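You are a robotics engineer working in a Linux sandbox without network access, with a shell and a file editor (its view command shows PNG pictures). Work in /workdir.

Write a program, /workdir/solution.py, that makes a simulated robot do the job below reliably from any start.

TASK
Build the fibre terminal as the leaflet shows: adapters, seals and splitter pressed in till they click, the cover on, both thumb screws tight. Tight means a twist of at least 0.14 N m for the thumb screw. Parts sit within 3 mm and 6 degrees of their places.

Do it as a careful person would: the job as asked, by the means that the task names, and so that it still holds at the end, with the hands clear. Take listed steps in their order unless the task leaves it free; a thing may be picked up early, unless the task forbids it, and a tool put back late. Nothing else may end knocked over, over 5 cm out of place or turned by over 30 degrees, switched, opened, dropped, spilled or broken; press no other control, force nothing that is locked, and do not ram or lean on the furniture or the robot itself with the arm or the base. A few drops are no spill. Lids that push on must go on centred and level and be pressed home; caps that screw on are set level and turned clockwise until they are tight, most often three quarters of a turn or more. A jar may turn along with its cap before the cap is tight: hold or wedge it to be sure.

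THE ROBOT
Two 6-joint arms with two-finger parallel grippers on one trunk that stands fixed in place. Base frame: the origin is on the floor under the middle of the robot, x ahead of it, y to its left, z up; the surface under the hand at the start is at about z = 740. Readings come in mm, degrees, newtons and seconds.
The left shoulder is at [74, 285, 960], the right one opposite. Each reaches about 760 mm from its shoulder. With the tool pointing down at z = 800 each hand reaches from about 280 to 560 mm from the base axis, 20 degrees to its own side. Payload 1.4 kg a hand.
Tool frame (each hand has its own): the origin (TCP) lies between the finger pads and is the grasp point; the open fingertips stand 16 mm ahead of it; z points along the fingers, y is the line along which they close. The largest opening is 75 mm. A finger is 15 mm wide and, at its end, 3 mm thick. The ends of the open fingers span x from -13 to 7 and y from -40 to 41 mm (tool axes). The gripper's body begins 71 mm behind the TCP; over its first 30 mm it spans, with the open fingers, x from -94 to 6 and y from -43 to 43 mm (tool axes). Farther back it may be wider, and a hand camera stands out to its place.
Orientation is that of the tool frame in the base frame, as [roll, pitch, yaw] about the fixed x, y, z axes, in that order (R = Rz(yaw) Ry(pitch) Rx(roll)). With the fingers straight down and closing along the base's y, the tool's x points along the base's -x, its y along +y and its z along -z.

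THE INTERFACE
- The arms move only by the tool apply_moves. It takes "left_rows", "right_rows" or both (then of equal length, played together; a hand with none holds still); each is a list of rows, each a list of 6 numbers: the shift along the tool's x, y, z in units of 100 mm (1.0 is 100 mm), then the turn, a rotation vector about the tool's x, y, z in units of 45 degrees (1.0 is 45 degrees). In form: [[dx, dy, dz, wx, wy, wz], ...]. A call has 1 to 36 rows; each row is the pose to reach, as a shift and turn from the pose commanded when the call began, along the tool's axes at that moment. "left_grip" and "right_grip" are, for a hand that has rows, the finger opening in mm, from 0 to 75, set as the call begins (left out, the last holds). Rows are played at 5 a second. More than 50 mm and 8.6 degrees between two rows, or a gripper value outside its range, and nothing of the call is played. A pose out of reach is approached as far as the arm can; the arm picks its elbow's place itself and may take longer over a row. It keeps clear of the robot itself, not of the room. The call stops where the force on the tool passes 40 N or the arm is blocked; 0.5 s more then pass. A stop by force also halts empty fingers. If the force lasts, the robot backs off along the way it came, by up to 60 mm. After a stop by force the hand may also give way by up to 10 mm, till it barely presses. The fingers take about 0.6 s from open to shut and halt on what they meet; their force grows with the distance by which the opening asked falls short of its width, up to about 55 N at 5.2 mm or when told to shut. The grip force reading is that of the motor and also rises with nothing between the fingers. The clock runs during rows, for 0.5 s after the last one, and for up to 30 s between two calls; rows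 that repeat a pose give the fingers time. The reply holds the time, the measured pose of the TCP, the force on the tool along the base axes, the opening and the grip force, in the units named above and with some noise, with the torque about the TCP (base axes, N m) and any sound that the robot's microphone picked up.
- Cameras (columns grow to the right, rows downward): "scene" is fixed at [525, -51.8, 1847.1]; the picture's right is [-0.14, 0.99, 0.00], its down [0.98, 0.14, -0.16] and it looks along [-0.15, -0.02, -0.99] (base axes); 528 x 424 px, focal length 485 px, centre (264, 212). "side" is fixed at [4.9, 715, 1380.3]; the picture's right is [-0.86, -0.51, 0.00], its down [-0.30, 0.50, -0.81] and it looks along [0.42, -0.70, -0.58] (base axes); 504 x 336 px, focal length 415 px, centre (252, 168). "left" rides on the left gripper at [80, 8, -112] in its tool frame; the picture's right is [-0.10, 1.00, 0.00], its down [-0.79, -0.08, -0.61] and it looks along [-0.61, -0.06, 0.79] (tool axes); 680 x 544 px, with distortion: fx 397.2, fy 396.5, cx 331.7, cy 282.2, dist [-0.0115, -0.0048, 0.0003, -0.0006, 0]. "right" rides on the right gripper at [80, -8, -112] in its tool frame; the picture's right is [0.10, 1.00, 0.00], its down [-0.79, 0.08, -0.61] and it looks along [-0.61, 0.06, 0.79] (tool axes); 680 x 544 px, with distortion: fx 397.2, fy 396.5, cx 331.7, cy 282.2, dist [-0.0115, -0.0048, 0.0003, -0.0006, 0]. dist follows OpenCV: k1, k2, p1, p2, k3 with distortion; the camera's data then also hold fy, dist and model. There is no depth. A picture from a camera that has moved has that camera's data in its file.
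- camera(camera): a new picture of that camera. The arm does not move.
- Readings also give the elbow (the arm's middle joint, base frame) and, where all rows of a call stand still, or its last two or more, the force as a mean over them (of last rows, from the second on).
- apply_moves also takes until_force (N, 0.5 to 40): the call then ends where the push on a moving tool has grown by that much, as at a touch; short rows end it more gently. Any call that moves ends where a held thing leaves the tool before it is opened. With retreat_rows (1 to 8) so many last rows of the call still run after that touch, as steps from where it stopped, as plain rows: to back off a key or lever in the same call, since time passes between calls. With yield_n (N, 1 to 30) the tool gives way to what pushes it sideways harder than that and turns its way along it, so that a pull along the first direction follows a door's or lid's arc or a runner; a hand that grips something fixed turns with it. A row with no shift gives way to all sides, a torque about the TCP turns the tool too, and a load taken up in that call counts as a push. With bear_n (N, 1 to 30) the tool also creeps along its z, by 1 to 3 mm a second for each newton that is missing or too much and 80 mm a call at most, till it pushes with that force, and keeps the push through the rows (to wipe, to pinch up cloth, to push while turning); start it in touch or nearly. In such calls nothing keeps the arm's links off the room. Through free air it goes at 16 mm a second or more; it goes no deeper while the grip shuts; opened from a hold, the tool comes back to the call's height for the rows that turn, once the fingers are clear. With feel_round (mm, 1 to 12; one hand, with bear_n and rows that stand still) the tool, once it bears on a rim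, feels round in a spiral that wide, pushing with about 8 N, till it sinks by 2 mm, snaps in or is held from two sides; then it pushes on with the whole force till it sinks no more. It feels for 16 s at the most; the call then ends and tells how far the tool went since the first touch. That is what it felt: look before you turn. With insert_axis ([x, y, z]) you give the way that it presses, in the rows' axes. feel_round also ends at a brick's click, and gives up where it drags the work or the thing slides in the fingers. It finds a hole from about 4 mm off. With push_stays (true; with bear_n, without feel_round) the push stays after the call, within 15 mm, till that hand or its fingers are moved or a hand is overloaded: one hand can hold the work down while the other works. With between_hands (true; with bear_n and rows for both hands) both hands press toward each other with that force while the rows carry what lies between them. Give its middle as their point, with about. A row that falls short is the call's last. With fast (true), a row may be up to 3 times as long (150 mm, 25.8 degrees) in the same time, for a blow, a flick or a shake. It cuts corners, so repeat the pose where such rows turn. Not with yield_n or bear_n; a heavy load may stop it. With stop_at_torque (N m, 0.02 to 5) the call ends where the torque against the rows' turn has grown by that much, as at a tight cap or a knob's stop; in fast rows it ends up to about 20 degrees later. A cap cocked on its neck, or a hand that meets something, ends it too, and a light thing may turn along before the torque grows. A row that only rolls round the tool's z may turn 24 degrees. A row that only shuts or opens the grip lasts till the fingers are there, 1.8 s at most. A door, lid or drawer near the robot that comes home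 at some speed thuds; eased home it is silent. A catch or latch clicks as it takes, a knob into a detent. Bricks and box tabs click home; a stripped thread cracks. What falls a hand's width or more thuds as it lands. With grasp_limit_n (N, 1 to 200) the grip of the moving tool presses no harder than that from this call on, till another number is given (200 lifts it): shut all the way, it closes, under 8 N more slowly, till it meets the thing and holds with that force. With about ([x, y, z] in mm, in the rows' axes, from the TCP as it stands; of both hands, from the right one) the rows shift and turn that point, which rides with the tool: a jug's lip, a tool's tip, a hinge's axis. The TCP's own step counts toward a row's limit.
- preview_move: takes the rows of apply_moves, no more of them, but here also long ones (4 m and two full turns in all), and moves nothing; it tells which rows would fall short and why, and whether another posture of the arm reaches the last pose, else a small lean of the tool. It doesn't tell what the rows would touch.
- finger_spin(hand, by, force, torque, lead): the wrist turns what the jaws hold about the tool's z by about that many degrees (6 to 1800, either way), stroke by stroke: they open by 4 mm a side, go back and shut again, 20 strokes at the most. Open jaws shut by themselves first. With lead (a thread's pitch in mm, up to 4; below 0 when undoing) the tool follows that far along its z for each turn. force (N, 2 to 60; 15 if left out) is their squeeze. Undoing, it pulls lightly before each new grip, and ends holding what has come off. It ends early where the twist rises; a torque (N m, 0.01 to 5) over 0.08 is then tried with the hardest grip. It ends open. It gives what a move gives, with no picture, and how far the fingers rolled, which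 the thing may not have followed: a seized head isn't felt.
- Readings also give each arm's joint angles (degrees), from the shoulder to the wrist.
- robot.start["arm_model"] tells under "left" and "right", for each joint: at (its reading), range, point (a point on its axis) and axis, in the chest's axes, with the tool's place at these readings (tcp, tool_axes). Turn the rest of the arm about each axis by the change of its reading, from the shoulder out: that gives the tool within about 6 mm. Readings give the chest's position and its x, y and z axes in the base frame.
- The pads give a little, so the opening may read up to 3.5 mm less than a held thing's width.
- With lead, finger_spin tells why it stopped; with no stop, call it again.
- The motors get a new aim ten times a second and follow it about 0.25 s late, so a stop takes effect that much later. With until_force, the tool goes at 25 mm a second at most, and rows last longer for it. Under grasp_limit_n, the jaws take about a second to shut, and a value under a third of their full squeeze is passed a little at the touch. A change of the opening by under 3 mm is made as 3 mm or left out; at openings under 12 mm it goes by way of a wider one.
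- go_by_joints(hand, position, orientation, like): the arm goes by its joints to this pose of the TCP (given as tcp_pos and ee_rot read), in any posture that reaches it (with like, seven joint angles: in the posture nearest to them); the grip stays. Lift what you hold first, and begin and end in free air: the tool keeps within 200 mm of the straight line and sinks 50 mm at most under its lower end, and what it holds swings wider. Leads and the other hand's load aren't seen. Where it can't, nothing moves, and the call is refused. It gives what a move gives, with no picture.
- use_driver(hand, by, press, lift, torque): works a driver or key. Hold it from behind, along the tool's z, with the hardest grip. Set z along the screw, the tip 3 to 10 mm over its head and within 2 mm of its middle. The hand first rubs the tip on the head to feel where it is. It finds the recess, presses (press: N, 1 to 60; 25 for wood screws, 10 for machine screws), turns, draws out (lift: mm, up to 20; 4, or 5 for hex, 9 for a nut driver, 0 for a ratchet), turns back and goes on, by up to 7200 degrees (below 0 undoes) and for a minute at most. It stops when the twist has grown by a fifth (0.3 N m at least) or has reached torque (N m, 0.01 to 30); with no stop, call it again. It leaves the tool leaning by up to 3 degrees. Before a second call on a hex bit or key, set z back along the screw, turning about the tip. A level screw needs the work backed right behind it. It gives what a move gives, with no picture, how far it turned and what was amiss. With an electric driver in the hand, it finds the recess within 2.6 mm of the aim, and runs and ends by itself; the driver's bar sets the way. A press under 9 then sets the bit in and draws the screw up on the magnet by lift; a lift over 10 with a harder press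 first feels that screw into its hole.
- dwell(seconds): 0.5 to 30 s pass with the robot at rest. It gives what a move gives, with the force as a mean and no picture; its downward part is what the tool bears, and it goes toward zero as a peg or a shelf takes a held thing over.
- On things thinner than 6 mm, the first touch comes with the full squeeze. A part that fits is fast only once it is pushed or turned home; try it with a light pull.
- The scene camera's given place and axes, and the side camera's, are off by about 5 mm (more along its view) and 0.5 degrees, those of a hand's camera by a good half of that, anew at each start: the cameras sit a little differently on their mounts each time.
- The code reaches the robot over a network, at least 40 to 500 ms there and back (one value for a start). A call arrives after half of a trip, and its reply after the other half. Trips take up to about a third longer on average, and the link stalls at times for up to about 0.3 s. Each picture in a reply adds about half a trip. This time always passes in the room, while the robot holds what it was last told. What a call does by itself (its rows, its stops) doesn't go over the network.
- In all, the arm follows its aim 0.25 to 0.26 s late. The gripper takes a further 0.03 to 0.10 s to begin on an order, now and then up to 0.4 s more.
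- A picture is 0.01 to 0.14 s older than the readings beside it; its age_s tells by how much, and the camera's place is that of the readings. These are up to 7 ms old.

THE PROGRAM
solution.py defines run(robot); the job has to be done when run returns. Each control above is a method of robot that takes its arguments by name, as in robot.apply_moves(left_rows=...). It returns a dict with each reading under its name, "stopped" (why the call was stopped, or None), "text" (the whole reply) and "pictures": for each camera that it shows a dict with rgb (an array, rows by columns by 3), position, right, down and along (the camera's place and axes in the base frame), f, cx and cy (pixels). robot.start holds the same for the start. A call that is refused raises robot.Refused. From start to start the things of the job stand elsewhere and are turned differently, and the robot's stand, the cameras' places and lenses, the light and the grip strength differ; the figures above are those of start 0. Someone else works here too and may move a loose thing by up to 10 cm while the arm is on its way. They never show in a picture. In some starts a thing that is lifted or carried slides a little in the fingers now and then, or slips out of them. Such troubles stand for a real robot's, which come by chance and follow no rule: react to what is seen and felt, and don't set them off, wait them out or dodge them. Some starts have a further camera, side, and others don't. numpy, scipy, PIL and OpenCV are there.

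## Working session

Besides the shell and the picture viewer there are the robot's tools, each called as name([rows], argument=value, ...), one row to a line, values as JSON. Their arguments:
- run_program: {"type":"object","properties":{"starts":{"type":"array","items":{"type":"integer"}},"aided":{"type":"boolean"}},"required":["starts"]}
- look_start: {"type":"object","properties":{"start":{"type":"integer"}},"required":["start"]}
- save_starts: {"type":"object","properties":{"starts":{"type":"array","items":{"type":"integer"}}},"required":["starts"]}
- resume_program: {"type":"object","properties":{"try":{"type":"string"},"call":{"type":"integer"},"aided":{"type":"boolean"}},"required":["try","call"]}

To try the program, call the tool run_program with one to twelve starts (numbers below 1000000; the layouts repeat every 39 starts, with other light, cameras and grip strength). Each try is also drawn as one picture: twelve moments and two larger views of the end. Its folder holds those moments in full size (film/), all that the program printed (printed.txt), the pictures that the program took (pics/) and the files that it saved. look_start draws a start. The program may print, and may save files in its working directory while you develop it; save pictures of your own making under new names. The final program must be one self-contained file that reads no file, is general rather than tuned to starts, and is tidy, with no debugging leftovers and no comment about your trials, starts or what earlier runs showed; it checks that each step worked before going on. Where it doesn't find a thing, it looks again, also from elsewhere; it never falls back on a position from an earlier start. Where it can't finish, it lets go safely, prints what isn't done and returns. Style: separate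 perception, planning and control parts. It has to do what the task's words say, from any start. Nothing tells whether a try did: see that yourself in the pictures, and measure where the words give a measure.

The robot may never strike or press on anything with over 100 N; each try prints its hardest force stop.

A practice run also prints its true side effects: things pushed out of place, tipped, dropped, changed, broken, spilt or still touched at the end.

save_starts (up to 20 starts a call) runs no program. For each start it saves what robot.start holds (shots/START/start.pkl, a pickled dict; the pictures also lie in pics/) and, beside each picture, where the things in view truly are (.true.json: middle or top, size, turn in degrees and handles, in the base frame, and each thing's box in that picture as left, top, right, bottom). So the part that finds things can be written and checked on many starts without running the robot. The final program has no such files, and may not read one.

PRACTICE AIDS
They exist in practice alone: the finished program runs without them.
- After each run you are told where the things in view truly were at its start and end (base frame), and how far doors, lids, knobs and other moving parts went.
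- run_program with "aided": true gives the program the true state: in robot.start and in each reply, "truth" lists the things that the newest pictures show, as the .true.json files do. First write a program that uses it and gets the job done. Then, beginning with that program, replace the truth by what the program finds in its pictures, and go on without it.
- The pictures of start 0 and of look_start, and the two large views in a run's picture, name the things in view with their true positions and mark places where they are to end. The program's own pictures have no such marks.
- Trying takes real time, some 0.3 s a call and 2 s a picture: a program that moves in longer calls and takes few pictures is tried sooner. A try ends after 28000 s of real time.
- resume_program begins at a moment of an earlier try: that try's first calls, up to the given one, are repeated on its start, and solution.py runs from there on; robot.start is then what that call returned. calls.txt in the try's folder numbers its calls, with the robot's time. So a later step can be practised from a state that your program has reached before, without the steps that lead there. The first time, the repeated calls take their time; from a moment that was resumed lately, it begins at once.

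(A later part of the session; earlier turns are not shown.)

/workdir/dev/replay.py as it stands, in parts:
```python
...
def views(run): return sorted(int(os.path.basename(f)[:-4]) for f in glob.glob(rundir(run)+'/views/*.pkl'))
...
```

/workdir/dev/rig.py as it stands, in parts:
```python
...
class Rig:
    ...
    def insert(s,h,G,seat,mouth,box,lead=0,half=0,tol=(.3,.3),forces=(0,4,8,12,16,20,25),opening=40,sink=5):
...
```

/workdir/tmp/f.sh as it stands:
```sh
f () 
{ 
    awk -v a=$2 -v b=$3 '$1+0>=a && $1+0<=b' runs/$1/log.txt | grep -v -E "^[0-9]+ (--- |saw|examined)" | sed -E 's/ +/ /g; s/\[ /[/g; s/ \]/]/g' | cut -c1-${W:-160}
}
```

```bash
cd /workdir; . tmp/f.sh; f 033_start18 430 456; python tmp/s3.py 033_start18 440 475 | cut -c1-120; python - <<'E'
import sys; sys.path.insert(0,'/workdir/dev')
from replay import *
print([n for n in views('033_start18') if 430<n<480])
E
ls runs/033_start18/film | head -20; sed -n '468,471p' runs/033_start18/calls.txt | cut -c1-250
```

```text
430 press force=8 off=[-0.28 0.1 -0.99] read=[2. 2. 7.9] heard=None
431 press force=12 off=[-0.01 0.24 -1.85] read=[-1.4 -1. 10.] heard=None
432 press force=16 off=[-0.04 0.2 -2.52] read=[2.7 1.4 14.5] heard=None
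433 REPLY heard=snap stopped=None
433 press force=20 off=[-0.47 0.13 -4.09] read=[-3.1 -0.4 17.3] heard=snap
434 pressed offset=[0.18 -1.23 -0.5] clicked=True entered=True
437 case v437 quality=0.65 n=308 doubt=4.33 off=[-0.48 0.24 -0.09 0.07 -0.03 0.29]
437 in seat splitter q=0.91 n=162 off=[0.1 -0.07 -0.15 0.15 -0.13 0.07] top=-0.04
437 HOP deck left cost=2.62 at=[284.33 239.04 750.01] rolls=[0 0] tilt=0.0 askew=False goal=0 to=[426.34 -35.11]
447 gripped deck width=51.5 due=52 off=[2.99 -0.47 0.2 0.22 -0.34 0.08]
449 held deck v449 q=0.84 off=[0.57 0.08 0.2 -0.01 0.15 -0.12] seen=[0.57 0.09 0.2 -0.02 0.15 -0.12]
451 held deck v451 q=0.85 off=[0.57 0.08 0.2 -0.01 0.15 -0.12] seen=[0.66 0.04 0.11 0.1 0.19 -0.11]
451 case v451 quality=0.6 n=168 doubt=4.45 off=[9.29 6.99 0.72 -0.32 -0.12 0.26]
455 held deck v455 q=0.81 off=[1.3 0.31 4.46 0.69 2.4 0.11] seen=[1.29 0.31 4.46 0.68 2.4 0.11]
449 deck mine [-275.27 -137.22   53.89] true-mine [ 1.27 -0.78 -1.89] tilt 0 0.4 foot [786.0, 799.0] sight [ 0.51  0.   
451 deck mine [-1.64 -1.18 78.6 ] true-mine [-2.36 -3.82 -3.6 ] tilt 2 0.6 foot [808.0, 822.0] sight [ 0.51 -0.05 -0.86]
455 deck mine [-2.77 -3.38 41.4 ] true-mine [9.77 7.38 1.6 ] tilt 0 1.2 foot [777.0, 789.0] sight [ 0.5  -0.05 -0.87] []
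474 deck mine [ -65.77 -136.24   47.69] true-mine [53.77 38.24 29.31] tilt 8 1.9 foot [801.0, 833.0] sight [ 0.48 -0.18 
[437, 441, 443, 449, 451, 455, 474, 479]
00_0s.png
01_36s.png
02_82s.png
03_136s.png
04_193s.png
05_271s.png
06_372s.png
07_514s.png
08_667s.png
09_822s.png
10_962s.png
11_1075s.png
468 697.8 s apply_moves
469 699.0 s apply_moves
470 700.8 s apply_moves
471 701.9 s apply_moves
```

```bash
cd /workdir && ls && wc -l src/*
```

```text
build.py
dev
pics
runs
shots
solution.py
src
src_old
start0
tmp
tools_common.py
   117 src/a_geometry.py
   142 src/b_shape.py
   197 src/c_edges.py
   283 src/d_things.py
    69 src/e_kinematics.py
   130 src/f_calibration.py
    72 src/g_sight.py
   142 src/h_arm.py
   135 src/i_chart.py
   178 src/j_world.py
    96 src/k_grasps.py
    68 src/l_terrain.py
   325 src/m_planner.py
   349 src/n_hand.py
   213 src/o_job.py
    92 src/z_dev.py
  2608 total
```

```bash
cd /workdir && cat src/n_hand.py
```

```text
# =============================================================================
# Control: a hand at work
# =============================================================================

FULL_SQUEEZE = 200.0
SQUEEZES = {CAPSULE: 20.0, SPOOL: 20.0, DECK: 28.0}
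PROUD = 1.8  # mm over its seat from which a part is not home


class Hand:
    """An arm with its camera, and the thing that it carries."""

    def __init__(self, robot, name, world):
        self.robot, self.name, self.world = robot, name, world
        self.arm, self.load, self.parked = Arm(robot, name, world.calibration), None, False
        self.home = backward(name, pointing_down((300, -450 * SIDES[name], 950)))
        self.mount = find_mount(name, robot.start["pictures"][name], self.arm.width)
        self.viewpoints = Viewpoints(self._view(robot.start))

    def _view(self, reply):
        return HandView(reply["pictures"][self.name], self.world.calibration, self.name, self.arm.joints,
                        self.mount, self.arm.width)

    def look(self, case_doubt=0.0):
        """Take a picture, and follow the load and the case in it. Returns it, and whether the case showed."""
        view = self._view(self.robot.camera(camera=self.name))
        keep_view(self, view)  # DEV
        if self.load:
            self.load.track(view)
            view.hide_on_tool(self.load.points)
        if self.load and self.load.kind is CASE:
            return view, False
        self.world.calibration.loosen(case_doubt * np.array([1, 1, 0.6]))
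        return view, self.world.see_case(view)

    def travel(self, joints, opening=None):
        """Go to a posture by a way that is clear of everything."""
        points, without = [BODY, finger_points(max(self.arm.width, opening or 0))], []
        if self.load:
            points.append(box_points(self.load.points))
            without = [self.world.case] * (self.load.kind is CASE)
        self.parked = False
        self.arm.follow(route(self.world, self.name, self.arm.joints, joints, np.concatenate(points), without), opening)

    def fly(self, pose, opening=None):
        self.travel(self.arm.joints_for(pose), opening)

    def rise(self, height=HOVER):
        """Go straight up, as far as the arm reaches."""
        poses = np.array([raised(self.arm.pose, step) for step in np.linspace(0, height, 7)])
        within = joint_room(self.world.calibration.postures(self.name, poses)) > 2
        self.arm.line(poses[max(np.cumprod(within).sum() - 1, 0)], 12, free=False)

    def park(self):
        if not self.parked:
            self.travel(self.home, 75)
            self.arm.jump(self.home)
            self.parked = True

    def _measure(self, thing, reach):
        """Look at a thing from close by. Returns the picture."""
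        view, case_seen = self.look()
        if thing.kind is CASE and not case_seen:
            self.world.case_lost = True
            raise Trouble("the case is not where it was")
        if thing.kind is not CASE and not self.world.examine(view, thing, reach):
            self.world.loose.remove(thing)
        return view

    def pick(self, hop):
        """Take a thing and lift it. Tells whether it lay as planned; if not, it is left alone."""
        arm, world, thing, grasp = self.arm, self.world, hop.thing, hop.grasp

        def tool():
            return (world.case if thing.kind is CASE else thing).spot @ hop.take

        def as_planned():
            return thing in world.things and thing.rest == grasp.start and np.all(np.less(gap(planned, tool()), (12, 12)))

        planned = tool()
        self.fly(raised(planned, HOVER), grasp.opening)
        world.take_in(self._measure(thing, 5 + thing.doubt))
        if not as_planned() or Planner(world, thing).effort(self.name, tool()[None], grasp.opening, 0.5)[0] == np.inf:
            return False
        arm.settle(raised(tool(), 20), 15)
        self._measure(thing, 2)
        if not as_planned():
            self.rise(HOVER - 20)
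            return False
        arm.settle(tool())
        arm.grip(0, grasp_limit_n=SQUEEZES.get(thing.kind, FULL_SQUEEZE))
        trace("gripped", thing.kind.name, width=arm.width, due=grasp.width, off=pose_error(arm.pose, tool()))  # DEV
        thing.doubt = 6.0
        if not max(grasp.width - 3.5, 1.2) < arm.width < grasp.width + 2:
            raise Trouble(f"the fingers did not close on the {thing.kind.name} as they should")
        self.load = Load(thing.kind, grasp, from_twist(to_twist(inverse(arm.pose) @ tool()) * [1, 0, 1, 0, 1, 0]) @ grasp.held)
        if thing.kind is not CASE:
            world.loose.remove(thing)
        self.rise()
        self.look()
        return True

    def release(self):
        opening, self.load = self.load.grasp.opening, None
        self.arm.grip(opening)
        self.rise()

    def put(self, spot, rest, give):
        """Set the load down on a spot, over which the tool is to have the pose `give`."""
        arm, world, load = self.arm, self.world, self.load
        tool = spot @ give @ load.grasp.held @ inverse(load.pose)
        self.fly(raised(tool, HOVER))
        if load.kind is not CASE:
            world.take_in(self.look()[0])
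        if not Terrain(world, [world.case] * (load.kind is CASE)).vacant(spot[None], load.kind, rest, 3, False)[0]:
            raise Trouble(f"the place for the {load.kind.name} is taken")
        tool = spot @ give @ load.grasp.held @ inverse(load.pose)
        arm.line(raised(tool, 10), 15)
        arm.line(raised(tool, -1.5), 5, free=False)
        self.release()
        if load.kind is CASE:
            world.calibration.place_landmark(spot, (5, 5, 3))
            self._measure(world.case, 0)
        else:
            world.loose.append(Thing(load.kind, rest, spot))
            world.take_in(self._measure(world.loose[-1], 8))

    def sight_case(self, poses, opening=None):
        """Find the case anew from the first of these poses that shows it."""
        before = self.world.case.spot
        for pose in poses:
            self.fly(pose, opening)
            if self.look(3)[1]:
                if np.any(np.greater(gap(before, self.world.case.spot), (15, 8))):
                    raise Trouble("the case has been moved")
                return
        self.world.case_lost = True
        raise Trouble("the case is not where it was")

    def lookouts(self, pose):
        """Poses beside this one that the hand can take with what it holds."""
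        poses = np.array([pose @ shift(x, y) for x in (0, -60, 60, 120) for y in (130, -130)])
        points = np.concatenate([BODY, finger_points(75), *([box_points(self.load.points)] if self.load else [])])
        return poses[(strain(self.world.calibration, self.name, poses, 0) < np.inf)
                     & (Terrain(self.world).clearance(poses, points, 12) > 10)]

    def bear_on(self, pose, point, forces, enough):
        """Push a point of the tool down ever harder, till it is enough; then ease off."""
        for force in forces:
            try:
                self.arm.press([pose], point, force)
            except Trouble:
                break
            trace("press", force=force, off=pose_error(self.arm.pose, pose)[:3], read=self.arm.reply[self.name + "_force"], heard=self.arm.reply.get("heard"))  # DEV
            if enough(force):
                break
        self.arm.press([pose], point, 0)

    def confirm(self, seat, clicked):
        """Check by eye that a part which was let go sits in its seat."""
        world = self.world
        for pose in (None, *self.lookouts(self.arm.pose)[:2]):
            if pose is not None:
                self.fly(pose)
            view = self._view(self.robot.camera(camera=self.name))
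            keep_view(self, view)  # DEV
            world.calibration.loosen((3, 3, 2))
            case_seen = seat.kind is not COVER and world.see_case(view)
            proud = world.standing_proud(view, seat, 0.5 if case_seen else 3)
            if proud is not None or clicked:
                break
        else:
            world.last_lost = world.seated(seat).middle[:2]
            raise Trouble(f"the {seat.kind.name} does not show in its seat")
        world.filled.append(seat)
        if not clicked and (seat.clicks or proud > PROUD * (3 if seat.kind is SCREW else 1)):
            world.proud.append(seat)
        if seat.kind is COVER:
            world.see_case(view)

    def push_home(self, seat, pose):
        """Press on a part that stands in its seat with the shut fingertips, whose pose is given in the case's frame."""
        arm, world, clicks = self.arm, self.world, self.arm.clicks
        self.sight_case([raised(world.case.spot @ pose, HOVER)], opening=0)
        arm.settle(raised(world.case.spot @ pose, seat.mouth + 4))
        arm.line(world.case.spot @ pose, 4, free=False)
        self.bear_on(world.case.spot @ pose, (0, 0, FINGERTIP), np.arange(4, max(seat.push, 20) + 1, 4),
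                     lambda _: arm.clicks > clicks)
        self.rise()
        arm.grip(50)
        world.filled.remove(seat)
        world.proud.remove(seat)
        self.confirm(seat, arm.clicks > clicks)


# Where a mouth is tried, in units of its play.
TAPS = np.array([(0, 0), (0, 1.1), (0, -1.1), (1, 0.55), (-1, -0.55), (1, -0.55), (-1, 0.55), (0, 2.2), (0, -2.2),
                 (2, 0), (-2, 0), (1.2, 1.7), (-1.2, -1.7), (1.2, -1.7), (-1.2, 1.7)])
FLEX = 0.2  # mm by which a tool that bears on something reads lower for each newton


class Insertion:
    """Puts a hand's load into its seat, at a pose in the case's frame: taps till the part sinks in, then presses."""

    def __init__(self, hand, seat, place):
        self.hand, self.arm, self.world, self.load = hand, hand.arm, hand.world, hand.load
        self.seat, self.place, self.clicks = seat, place, hand.arm.clicks
        self.sink = 5.0 if seat.toe else min(seat.mouth, 8.0)

    def _tool(self, offset, lead=1.0):
        return entry_pose(self.seat, self.world.case.spot @ self.place, self.load.pose, offset, lead)

    @property
    def _mouth(self):
        return self.world.case.spot @ self.place @ shift(-self.seat.toe, 0, self.seat.mouth)

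    @property
    def _toe(self):
        return carry(self.load.pose, (-self.seat.toe, 0, 0))

    @property
    def _offset(self):
        return carry(inverse(self._mouth) @ self.arm.pose, self._toe)

    @property
    def _clicked(self):
        return self.arm.clicks > self.clicks

    def _tap(self, x, y, case_doubt):
        """Dip the toe at this point of the mouth. Tells whether it seems to have gone in."""
        self.arm.line(self._tool((x, y, 6)), 8)
        self.hand.look(case_doubt)
        miss = self.arm.aim(self._toe, self._mouth @ shift(x, y), 0.35 * np.array(self.seat.play))
        before = self._offset  # DEV
        self.arm.dip(self._toe, self._offset[2] + self.sink)
        trace("tap", nudge=(x, y), miss=miss, before=before, after=self._offset)  # DEV
        return self._offset[2] < -0.47 * self.sink and abs(self._offset[1] - y) < 2.5

    def _straighten(self):
        """Slide the toe up to its side of the mouth, and set the part level."""
        x, y, _ = self._offset
        for poses in ([self._tool((x - along, y, -self.sink)) for along in (1.7, 3.3, 5)],
                      [self._tool((x - 5, y, -self.sink), lead) for lead in (0.8, 0.6, 0.4, 0.2, 0)]):
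            self.arm.follow([self.arm.joints_for(pose) for pose in poses], free=False)

    def _press(self):
        """Go down for as long as the part follows, and push. Tells whether the part is in."""
        seat, (x, y, height) = self.seat, self._offset

        def entered(force):
            return self._clicked or self._offset[2] + FLEX * force < -0.55 * seat.mouth

        while True:
            aim = max(height - 7, -seat.mouth)
            self.arm.line(self._tool((x, y, aim), 0), 4, free=False)
            before, height = height, self._offset[2]
            if aim == -seat.mouth or height > (before + aim) / 2:
                break
        self.hand.bear_on(self._tool((x, y, aim), 0), self.load.pose[:3, 3], np.arange(4, seat.push + 1, 4),
                          lambda force: self._clicked or (force >= 16 and not entered(force)))
        trace("pressed", offset=self._offset + seat.mouth * Z, clicked=self._clicked, entered=entered(1))  # DEV
        return entered(1)

    def run(self):
        hand, seat, start, case_doubt = self.hand, self.seat, np.array([2.2 * bool(self.seat.toe), 0]), 0.5
        over = self._tool((*start, 40))
        hand.sight_case([*hand.lookouts(over)[:4], over] if seat.kind is COVER else [over])
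        hand.fly(self._tool((*start, 40)))
        self.arm.line(self._tool((*start, 14)), 12)
        for x, y in start + TAPS * seat.play:
            sunk = self._tap(x, y, case_doubt)
            if sunk and seat.toe:
                self._straighten()
            if sunk and self._press():
                hand.release()
                return hand.confirm(seat, self._clicked)
            case_doubt = 2.0 if sunk else 0.5
            hand.rise(10 - min(self._offset[2], 0))
        raise Trouble(f"the {seat.kind.name} does not enter its seat")


SCREW_PITCH, SCREW_TRAVEL, SCREW_OPENING, SCREW_PUSH = 0.8, 5.0, 35.0, 10.0
FREE_LAG, TWIST_PER_LAG = 0.9, np.radians(JOINT_STIFFNESS[5])  # degrees at most; N m a degree
SNUG, TIGHT, AIMED_AT = 0.12, 0.20, 0.28  # N m


class Screwing:
    """Turns a thumb screw down stroke by stroke. The twist is felt by how far the wrist lags behind its command."""

    def __init__(self, hand, seat, yaws):
        self.hand, self.arm, self.world, self.seat, self.yaws = hand, hand.arm, hand.world, seat, yaws
        self.lags = []

    @property
    def turned(self):
        return self.world.turned.get(self.seat, 0.0)

    def _tool(self, yaw):
        sunk = min(SCREW_PITCH * self.turned / 360, SCREW_TRAVEL)
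        return screwing_pose(raised(self.world.case.spot @ self.seat.place, -sunk), yaw)

    def _turn(self, yaws):
        """Turn through these yaws, bearing down so that the case stays put. Returns the twist at their end."""
        arm, before = self.arm, self.arm.command[5]
        arm.press([self._tool(yaw) for yaw in yaws], (0, 0, 0), SCREW_PUSH)
        self.lags.append((arm.command - arm.read)[5] * np.sign(arm.command[5] - before))
        return (self.lags[-1] - min(np.median(self.lags), FREE_LAG)) * TWIST_PER_LAG

    def _stroke(self, firm):
        """Take hold, turn clockwise and let go. A light hold slips before it can harm the thread."""
        arm, (high, low) = self.arm, self.yaws
        yaws = np.arange(high - 3.5, max(low, high - 70), -3.5) if firm else np.arange(high - 7.5, low, -7.5)
        arm.settle(self._tool(high))
        arm.grip(0, grasp_limit_n=FULL_SQUEEZE if firm else 30)
        if not 17 < arm.width < 25:
            raise Trouble("the fingers did not close on the screw's head")
        twists = []
        for part in np.array_split(yaws, len(yaws) if firm else len(yaws) // 6):
            twists.append(self._turn(part))
            if twists[-1] > (AIMED_AT if firm else SNUG):
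                break
        trace("stroke", firm=firm, turned=self.turned, twists=np.array(twists), lag=np.median(self.lags), width=arm.width)  # DEV
        self.world.turned[self.seat] = self.turned + high - part[-1]
        arm.press([self._tool(part[-1] + 2)], (0, 0, 0), 0)
        arm.grip(SCREW_OPENING)
        return max(twists), part[-1]

    def _find_cover(self):
        """Look at the cover from the screw's head, or from higher up where too little of it shows from there."""
        for height in (0, 30, 60):
            if height:
                self.arm.line(raised(self._tool(self.yaws[0]), height), 12)
            if self.hand.look(1.5)[1]:
                return
        self.world.case_lost = True
        raise Trouble("the cover is not where it was")

    def run(self):
        hand, high, firm = self.hand, self.yaws[0], False
        hand.sight_case([raised(self._tool(yaw), 40) for yaw in np.linspace(*self.yaws, 3)], opening=SCREW_OPENING)
        hand.fly(raised(self._tool(high), 25))
        while self.turned < 12 * 360:
            twist, yaw = self._stroke(firm)
            if firm and twist > TIGHT:
                return hand.rise(30)
            firm = twist > SNUG
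            self.arm.follow([self.arm.joints_for(self._tool(back)) for back in np.arange(high, yaw, -7.5)[::-1]])
            self._find_cover()
        raise Trouble("the screw does not get tight")
```

```bash
cd /workdir && cat src/j_world.py src/o_job.py
```

```text
# =============================================================================
# Perception: what is known of the table and the things on it
# =============================================================================

GOOD_FIT = 0.55


class World:
    """The loose things, the seats that are filled, and where there is table. The case is the calibration's landmark."""

    def __init__(self, calibration):
        self.calibration = calibration
        self.loose, self.filled, self.proud, self.turned, self.last_lost = [], [], [], {}, None
        self.table, self.specks, self.trodden = np.zeros((3, *CHART_SIZE), bool)
        self._case, self.case_lost = Thing(CASE, CASE.rests[0], np.eye(4)), True

    @property
    def case(self):
        self._case.spot = self.calibration.landmark
        return self._case

    def seated(self, seat):
        return Thing(seat.kind, seat.kind.rests[0], self.calibration.landmark @ seat.place)

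    @property
    def things(self):
        return [self.case, *map(self.seated, self.filled), *self.loose]

    def of_kind(self, kind):
        return [thing for thing in self.loose if thing.kind is kind]

    def missing(self, kind):
        return kind.count - sum(thing.kind is kind for thing in self.things)

    def mask_of_fitted(self, view):
        mask = view.hidden.copy()
        for seat in self.filled:
            if seat.kind is not COVER:
                view.hide(carry(inverse(view.pose), self.seated(seat).points), 2, mask)
        return mask

    def overlook(self, views):
        """Find the case in any of a fixed camera's pictures."""
        found = [pair[0] for pair in (spot_large(view, Chart(view), CASE, slant=1.0) for view in views) if pair]
        best = max(found, key=lambda thing: thing.quality, default=None)
        self.case_lost = best is None or best.quality < GOOD_FIT
        self.calibration.place_landmark(shift(450, 0, TABLE) if self.case_lost else best.spot, (10, 10, 1.5))

    def chart_table(self, views):
        """Chart the table afresh from a fixed camera's pictures, set right by where the case shows in them."""
        guess = inverse(views[0].pose) @ self.case.pose
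        fit = max((search(view, CASE.shape, [guess], spread((15, 15, 2, 0.5, 0.5, 2)), 16) for view in views),
                  key=lambda fit: fit.quality)
        for view in views if fit.quality > GOOD_FIT else ():
            view.pose = shift(*(self.case.spot - view.pose @ fit.pose)[:2, 3]) @ view.pose
        self.table = largest(grown(grown(np.any([Chart(view).paints["table"] for view in views], 0), -4), 4))
        self.specks = grown(grown(self.table, 30), -30) & ~self.table

    def see_case(self, view):
        """Follow the case, or the cover on it, in a hand's picture, and calibrate by it. Tells whether it was seen."""
        lids = [seat.place for seat in self.filled if seat.kind is COVER]
        kind, place = (COVER, lids[0]) if lids else (CASE, np.eye(4))
        expected, cov = self.calibration.expect(view.hand, view.joints)
        guess, into = inverse(view.mount) @ expected @ place, twist_map(inverse(place))
        mask, doubt = self.mask_of_fitted(view), np.sqrt(np.trace(cov[:3, :3]))
        if not self.case_lost and len(visible_edges(view, kind.shape, guess, mask).points) < 70:
            return False
        guesses = [guess @ turn(2, yaw) for yaw in ((-8, -4, 0, 4, 8) if doubt > 8 else (0,))]
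        wide = 4 * into @ cov @ into.T + spread((1, 1, 1, 0.3, 0.3, 0.3))
        fit = search(view, kind.shape, guesses, wide, min(4 + 5 * doubt, 70), mask, 3 if doubt > 2.5 else 1)
        if fit.quality < GOOD_FIT or fit.count < 60:
            found = spot_large(view, Chart(view), kind, slant=np.clip(doubt / 4, 0.6, 4), level=place[2, 3])
            if found is None or found[1].quality < GOOD_FIT or found[1].count < 150:
                return False
            fit = found[1]
            if lids and fit.pose[:3, 0] @ guess[:3, 0] < 0:
                fit.pose = fit.pose @ turn(2, 180)
        fit = refine(view, kind.shape, fit.pose, fit.pose, spread((20, 20, 20, 5, 5, 5)), (1.5, 1.5), mask)
        sight = (view.hand, view.joints, view.mount @ fit.pose @ inverse(place),
                 twist_map(place) @ fit.cov @ twist_map(place).T)
        trace("case", view.tag, quality=fit.quality, n=fit.count, doubt=doubt, off=to_twist(inverse(guess) @ fit.pose))  # DEV
        if not self.calibration.observe(*sight, gate=7):
            trace("case re-placed")  # DEV
            self.calibration.place_landmark(view.pose @ fit.pose @ inverse(place), (30, 30, 10))
            if not self.calibration.observe(*sight, gate=12):
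                return False
        view.pose = self.calibration.tool(view.hand, view.joints) @ view.mount
        self.case_lost = False
        return True

    def take_in(self, view):
        """Bring the loose things up to date with a hand's picture."""
        chart = Chart(view)
        self.table |= largest(grown(grown(chart.paints["table"], -4), 4))
        taken = np.zeros(CHART_SIZE, bool)
        for seat in self.filled:
            if seat.kind is not COVER:
                taken |= grown(chart.outline(self.seated(seat)), 5)
        for kind in LOOSE_KINDS:
            self.loose = [thing for thing in self.loose if thing.kind is not kind or not self._gone(chart, thing)]
            if sum(seat.kind is kind for seat in self.filled) < kind.count:
                (self._take_large if kind.pattern else self._take_small)(view, chart, kind, taken)
            for thing in self.of_kind(kind):
                self.trodden |= footprint(thing.points)
                if kind is not COVER:
                    taken |= grown(chart.outline(thing), 3)
        self.trodden |= footprint(self.case.points)

    @staticmethod
    def _gone(chart, thing):
        outline = chart.outline(thing)
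        return chart.paints["table"][outline].mean() > 0.5 and chart.paints[thing.kind.paint][outline].mean() < 0.03

    def _adopt(self, old, new):
        trace("saw", new.kind.name, new.rest.roll, at=new.middle, yaw=heading(new.spot[:3, 0]), q=new.quality, d=new.doubt, old=old and new.middle - old.middle)  # DEV
        if old is None:
            self.loose.append(new)
        else:
            old.become(new)

    def _take_large(self, view, chart, kind, taken):
        old = next(iter(self.of_kind(kind)), None)
        if old is not None:
            if chart.shown[chart.outline(old)].mean() < 0.5:
                return
            new, _ = locate(view, [old], 4 + old.doubt)
            if new.quality > GOOD_FIT:
                if new.doubt < old.doubt or np.linalg.norm(new.middle - old.middle) > 5:
                    self._adopt(old, new)
                return
        found = spot_large(view, chart, kind, taken)
        if found and found[0].quality > GOOD_FIT and chart.shown[chart.outline(found[0])].mean() > 0.6:
            self._adopt(old, found[0])

    def _take_small(self, view, chart, kind, taken):
        for middle in chart.blobs(kind, taken):
            seen = [(np.linalg.norm(middle - GRID[chart.outline(thing)].mean(0)), k, thing)
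                    for k, thing in enumerate(self.of_kind(kind))]
            apart, _, old = min(seen, default=(np.inf, 0, None))
            doubt = chart.distance[cells(middle)] / 80
            if doubt > 6.5 or (apart < 8 and doubt > 0.85 * old.doubt):
                continue
            spot = self._spot_behind(chart, middle)
            new, _ = locate(view, any_way(kind, spot), 9)
            outline = chart.outline(new)
            around = grown(outline, 16) & ~outline & chart.shown
            painted = min(chart.paints[kind.paint][outline].mean() / kind.fill, 1)
            on_leaflet = middle[0] > 580 and chart.paints["table"][around].mean() < 0.3 and spot[2, 3] == TABLE
            if new.quality > GOOD_FIT and new.quality * painted > 0.5 and not on_leaflet:
                self._adopt(old if apart < 18 else None, new)

    def _spot_behind(self, chart, point):
        """Where a small thing lies that shows at this point of the chart: on the highest face along the line of sight."""
        faces, spot = {CASE: CASE_FLOOR, DECK: 3.5, COVER: 12.1, HOLDER: 3.0}, np.r_[point, TABLE]
        for thing in self.things:
            if thing.kind in faces:
                level = thing.spot[2, 3] + faces[thing.kind]
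                place = point + (chart.eye[:2] - point) * (level - TABLE) / (chart.eye[2] - chart.HEIGHT)
                if level > spot[2] and footprint(thing.points)[cells(place)]:
                    spot = np.r_[place, level]
        return shift(*spot)

    def examine(self, view, thing, reach):
        """Measure one loose thing from close by. Tells whether it is still there."""
        new, _ = locate(view, [thing] if reach < 4 or thing.kind.pattern else any_way(thing.kind, thing.spot), reach)
        trace("examined", new.kind.name, new.rest.roll, at=new.middle, yaw=heading(new.spot[:3, 0]), q=new.quality, moved=new.middle - thing.middle)  # DEV
        if new.quality > GOOD_FIT:
            thing.become(new)
        return new.quality > GOOD_FIT

    def standing_proud(self, view, seat, doubt):
        """By how much the part's highest corner is over its seated height; None where it doesn't show in the seat."""
        due, camera = self.seated(seat).pose, inverse(view.pose)
        guesses = [camera @ raised(due, height) for height in np.arange(0, seat.mouth, 3)]
        fit = search(view, seat.kind.shape, guesses, spread((doubt, doubt, 3, 2, 2, 1 + doubt / 2)), 3 + 4 * doubt)
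        moved = carry(view.pose @ fit.pose, seat.kind.points) - carry(due, seat.kind.points)
        trace("in seat", seat.kind.name, q=fit.quality, n=fit.count, off=to_twist(inverse(due) @ view.pose @ fit.pose), top=moved[:, 2].max())  # DEV
        return moved[:, 2].max() if fit.quality > 0.4 else None
# =============================================================================
# The job
# =============================================================================


class GiveUp(Exception):
    """A step has failed too often."""


class Job:
    """Decides what is to be done next, and picks up the pieces when it goes wrong."""

    def __init__(self, robot):
        self.robot, self.world = robot, World(Calibration())
        self.hands = {name: Hand(robot, name, self.world) for name in SIDES}
        self.tight = []

    def use(self, name):
        """This hand, with the other one out of its way."""
        for hand in self.hands.values():
            if hand.name != name:
                hand.park()
        return self.hands[name]

    def persist(self, step, failures=8, rounds=40):
        """Repeat a step till it tells that nothing of it is left to do."""
        for _ in range(rounds):
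            checkpoint(self)  # DEV
            try:
                if self.world.case_lost:
                    self.survey()
                if step():
                    return
            except (Trouble, self.robot.Refused) as trouble:
                trace("TROUBLE", str(trouble))  # DEV
                failures -= 1
                if not failures:
                    raise GiveUp(trouble) from None
                self.recover()
        raise GiveUp("a step did not come to an end")

    def recover(self):
        """Get both hands clear and empty, and their commands known again."""
        for hand in self.hands.values():
            for _ in range(0 if hand.parked else 3):
                try:
                    self._free(hand)
                    break
                except (Trouble, self.robot.Refused) as trouble:
                    trace("TROUBLE in recovery", str(trouble))  # DEV
                    continue

    def _free(self, hand):
        arm, load = hand.arm, hand.load
        if load and arm.width < max(load.grasp.width - 6, 1.2):
            self.world.case_lost |= load.kind is CASE
            self.world.last_lost, hand.load, load = arm.pose[:2, 3], None, None
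        if not load:
            arm.grip(min(arm.width + FINGER_ROOM, 75))
        hand.rise(np.clip(TABLE + 110 - arm.pose[2, 3], 0, 70))
        arm.jump(arm.read)
        self.world.calibration.loosen((3, 3, 2))
        if load:
            middle = carry(arm.pose, load.points.mean(0))
            thing = self.world.case if load.kind is CASE else Thing(load.kind, load.grasp.start, shift(*middle))
            way = Planner(self.world, thing).place_to_leave(hand.name, load.grasp)
            if way is None:
                raise Trouble(f"there is no room to set the {load.kind.name} down")
            hand.put(*way)

    def get_bearings(self):
        """Find the case and the table from above, then learn each arm's errors from looks at the case."""
        for hand in self.hands.values():
            hand.arm.jump(hand.home)
            hand.parked = True
        views = [View(reply["pictures"]["scene"]) for reply in (self.robot.camera(camera="scene"), self.robot.start)]
        self.world.overlook(views)
        self.world.chart_table(views)
        for name in SIDES:
            self.persist(lambda: self._calibrate(self.use(name)))
        self.world.chart_table(views)

    def _calibrate(self, hand):
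        hand.viewpoints.unused[:] = True
        seen = 0
        for pose in hand.viewpoints.of_case(self.world, 7):
            hand.fly(pose, 75)
            seen += hand.look()[1]
        if seen < 4:
            self.world.case_lost = True
            raise Trouble("the case is not where it was")
        return True

    def survey(self, kinds=()):
        """Look round, first where something was last lost, till the case and all things of these kinds are found."""
        world, points = self.world, Viewpoints.POINTS
        interest = (Terrain(world).height[cells(points)] < TABLE + 70).astype(float)
        if world.last_lost is not None:
            interest *= 1 + 30 * np.exp(-np.sum((points[:, :2] - world.last_lost) ** 2, 1) / 2 / 80 ** 2)
        for hand in self.hands.values():
            hand.viewpoints.unused[:] = True
        for _ in range(30):
            if not world.case_lost and all(world.missing(kind) <= 0 for kind in kinds):
                return True
            unknown = grown(world.specks & ~grown(Terrain(world).taken, 30), 14)[cells(points)]
            offers = {name: hand.viewpoints.best(world, interest * (1 + 30 * unknown)) for name, hand in self.hands.items()}
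            name = max(offers, key=lambda name: offers[name][0] * (1 if self.hands[name].parked else 3))
            hand, (_, index, shown) = self.use(name), offers[name]
            hand.viewpoints.unused[index] = False
            hand.fly(hand.viewpoints.poses[index], 75)
            world.take_in(hand.look()[0])
            interest[shown] *= 0.1
        return False

    def carry_out(self, hop, seats=None):
        """Make one hop. Tells whether the thing was moved."""
        trace("HOP", hop.thing.kind.name, hop.hand, cost=hop.cost, at=hop.thing.middle, rolls=(hop.grasp.start.roll, hop.grasp.end.roll), tilt=-np.degrees(np.arcsin(hop.grasp.take[2, 0])), askew=hop.grasp.askew, goal=hop.goal, to=hop.spot[:2, 3])  # DEV
        hand, place = self.use(hop.hand), inverse(self.world.case.spot) @ hop.spot
        if not hand.pick(hop):
            trace("not as planned")  # DEV
            return False
        if seats and hop.goal is not None:
            Insertion(hand, seats[hop.goal], place).run()
        else:
            hand.put(hop.spot, hop.grasp.end, hop.grasp.give)
        return True

    def place_case(self):
        """Move the case to where both hands can work in it, after clearing that place."""
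        world, choice = self.world, None

        def step():
            nonlocal choice
            choice = choice or case_place(world)
            if choice is None:
                return True
            spot, in_way = choice
            in_way[:] = [thing for thing in in_way if thing in world.loose]
            if in_way:
                barred = grown(footprint(carry(spot, CASE.points)), 10)
                hop = plan_hop(world, in_way[:1], seats_of(in_way[0].kind), spot, barred, later=True)
            else:
                hop = Planner(world, world.case).next_hop(spot[None])
            if hop is None:
                choice = None
                raise Trouble("there is no way to move the case")
            return self.carry_out(hop) and hop.goal is not None

        self.persist(step, failures=4)

    def fill(self, seats):
        """Bring one of a step's parts nearer to its seat. Tells whether all of them are home."""
        world, kind = self.world, seats[0].kind
        if world.proud:
            name, pose = pushing_plan(world, world.proud[0])
            self.use(name).push_home(world.proud[0], pose)
            if world.proud:
                raise Trouble(f"the {kind.name} does not go home")
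            return False
        seats = [seat for seat in seats if seat not in world.filled]
        if not seats:
            return True
        if not world.of_kind(kind) and not self.survey([kind]):
            raise Trouble(f"a {kind.name} is not to be found")
        hop = plan_hop(world, world.of_kind(kind), seats, world.case.spot)
        if hop is None:
            raise Trouble(f"there is no way to bring the {kind.name} to its seat")
        self.carry_out(hop, seats)
        return False

    def tighten(self, seat):
        if seat not in self.tight:
            name, yaws = screwing_plan(self.world, seat)
            trace("SCREW", name, yaws=yaws)  # DEV
            Screwing(self.use(name), seat, yaws).run()
            self.tight.append(seat)
        return True

    def look_round(self):
        self.persist(lambda: self.survey(LOOSE_KINDS) or True)

    def assemble(self):
        for seats in STEPS:
            self.persist(lambda: self.fill(seats))
        for seat in seats_of(SCREW):
            self.persist(lambda: self.tighten(seat), failures=3)

    def withdraw(self):
        self.recover()
        for hand in self.hands.values():
            try:
                hand.park()
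            except (Trouble, self.robot.Refused) as trouble:
                print(f"The {hand.name} hand is not back at its side: {trouble}.")

    def left_to_do(self):
        seats = [seat for seat in itertools.chain(*STEPS) if seat not in self.world.filled or seat in self.world.proud]
        return ([f"fit a {seat.kind.name}" for seat in seats]
                + ["tighten a screw" for seat in seats_of(SCREW) if seat not in self.tight])


def run(robot):
    return dev_run(robot)  # DEV
    job = Job(robot)
    try:
        job.get_bearings()
        job.look_round()
        job.place_case()
        job.assemble()
    except GiveUp as reason:
        print(f"Giving up: {reason}.")
    job.withdraw()
    print("Not done: " + ", ".join(job.left_to_do()) if job.left_to_do() else "The terminal is built.")
```

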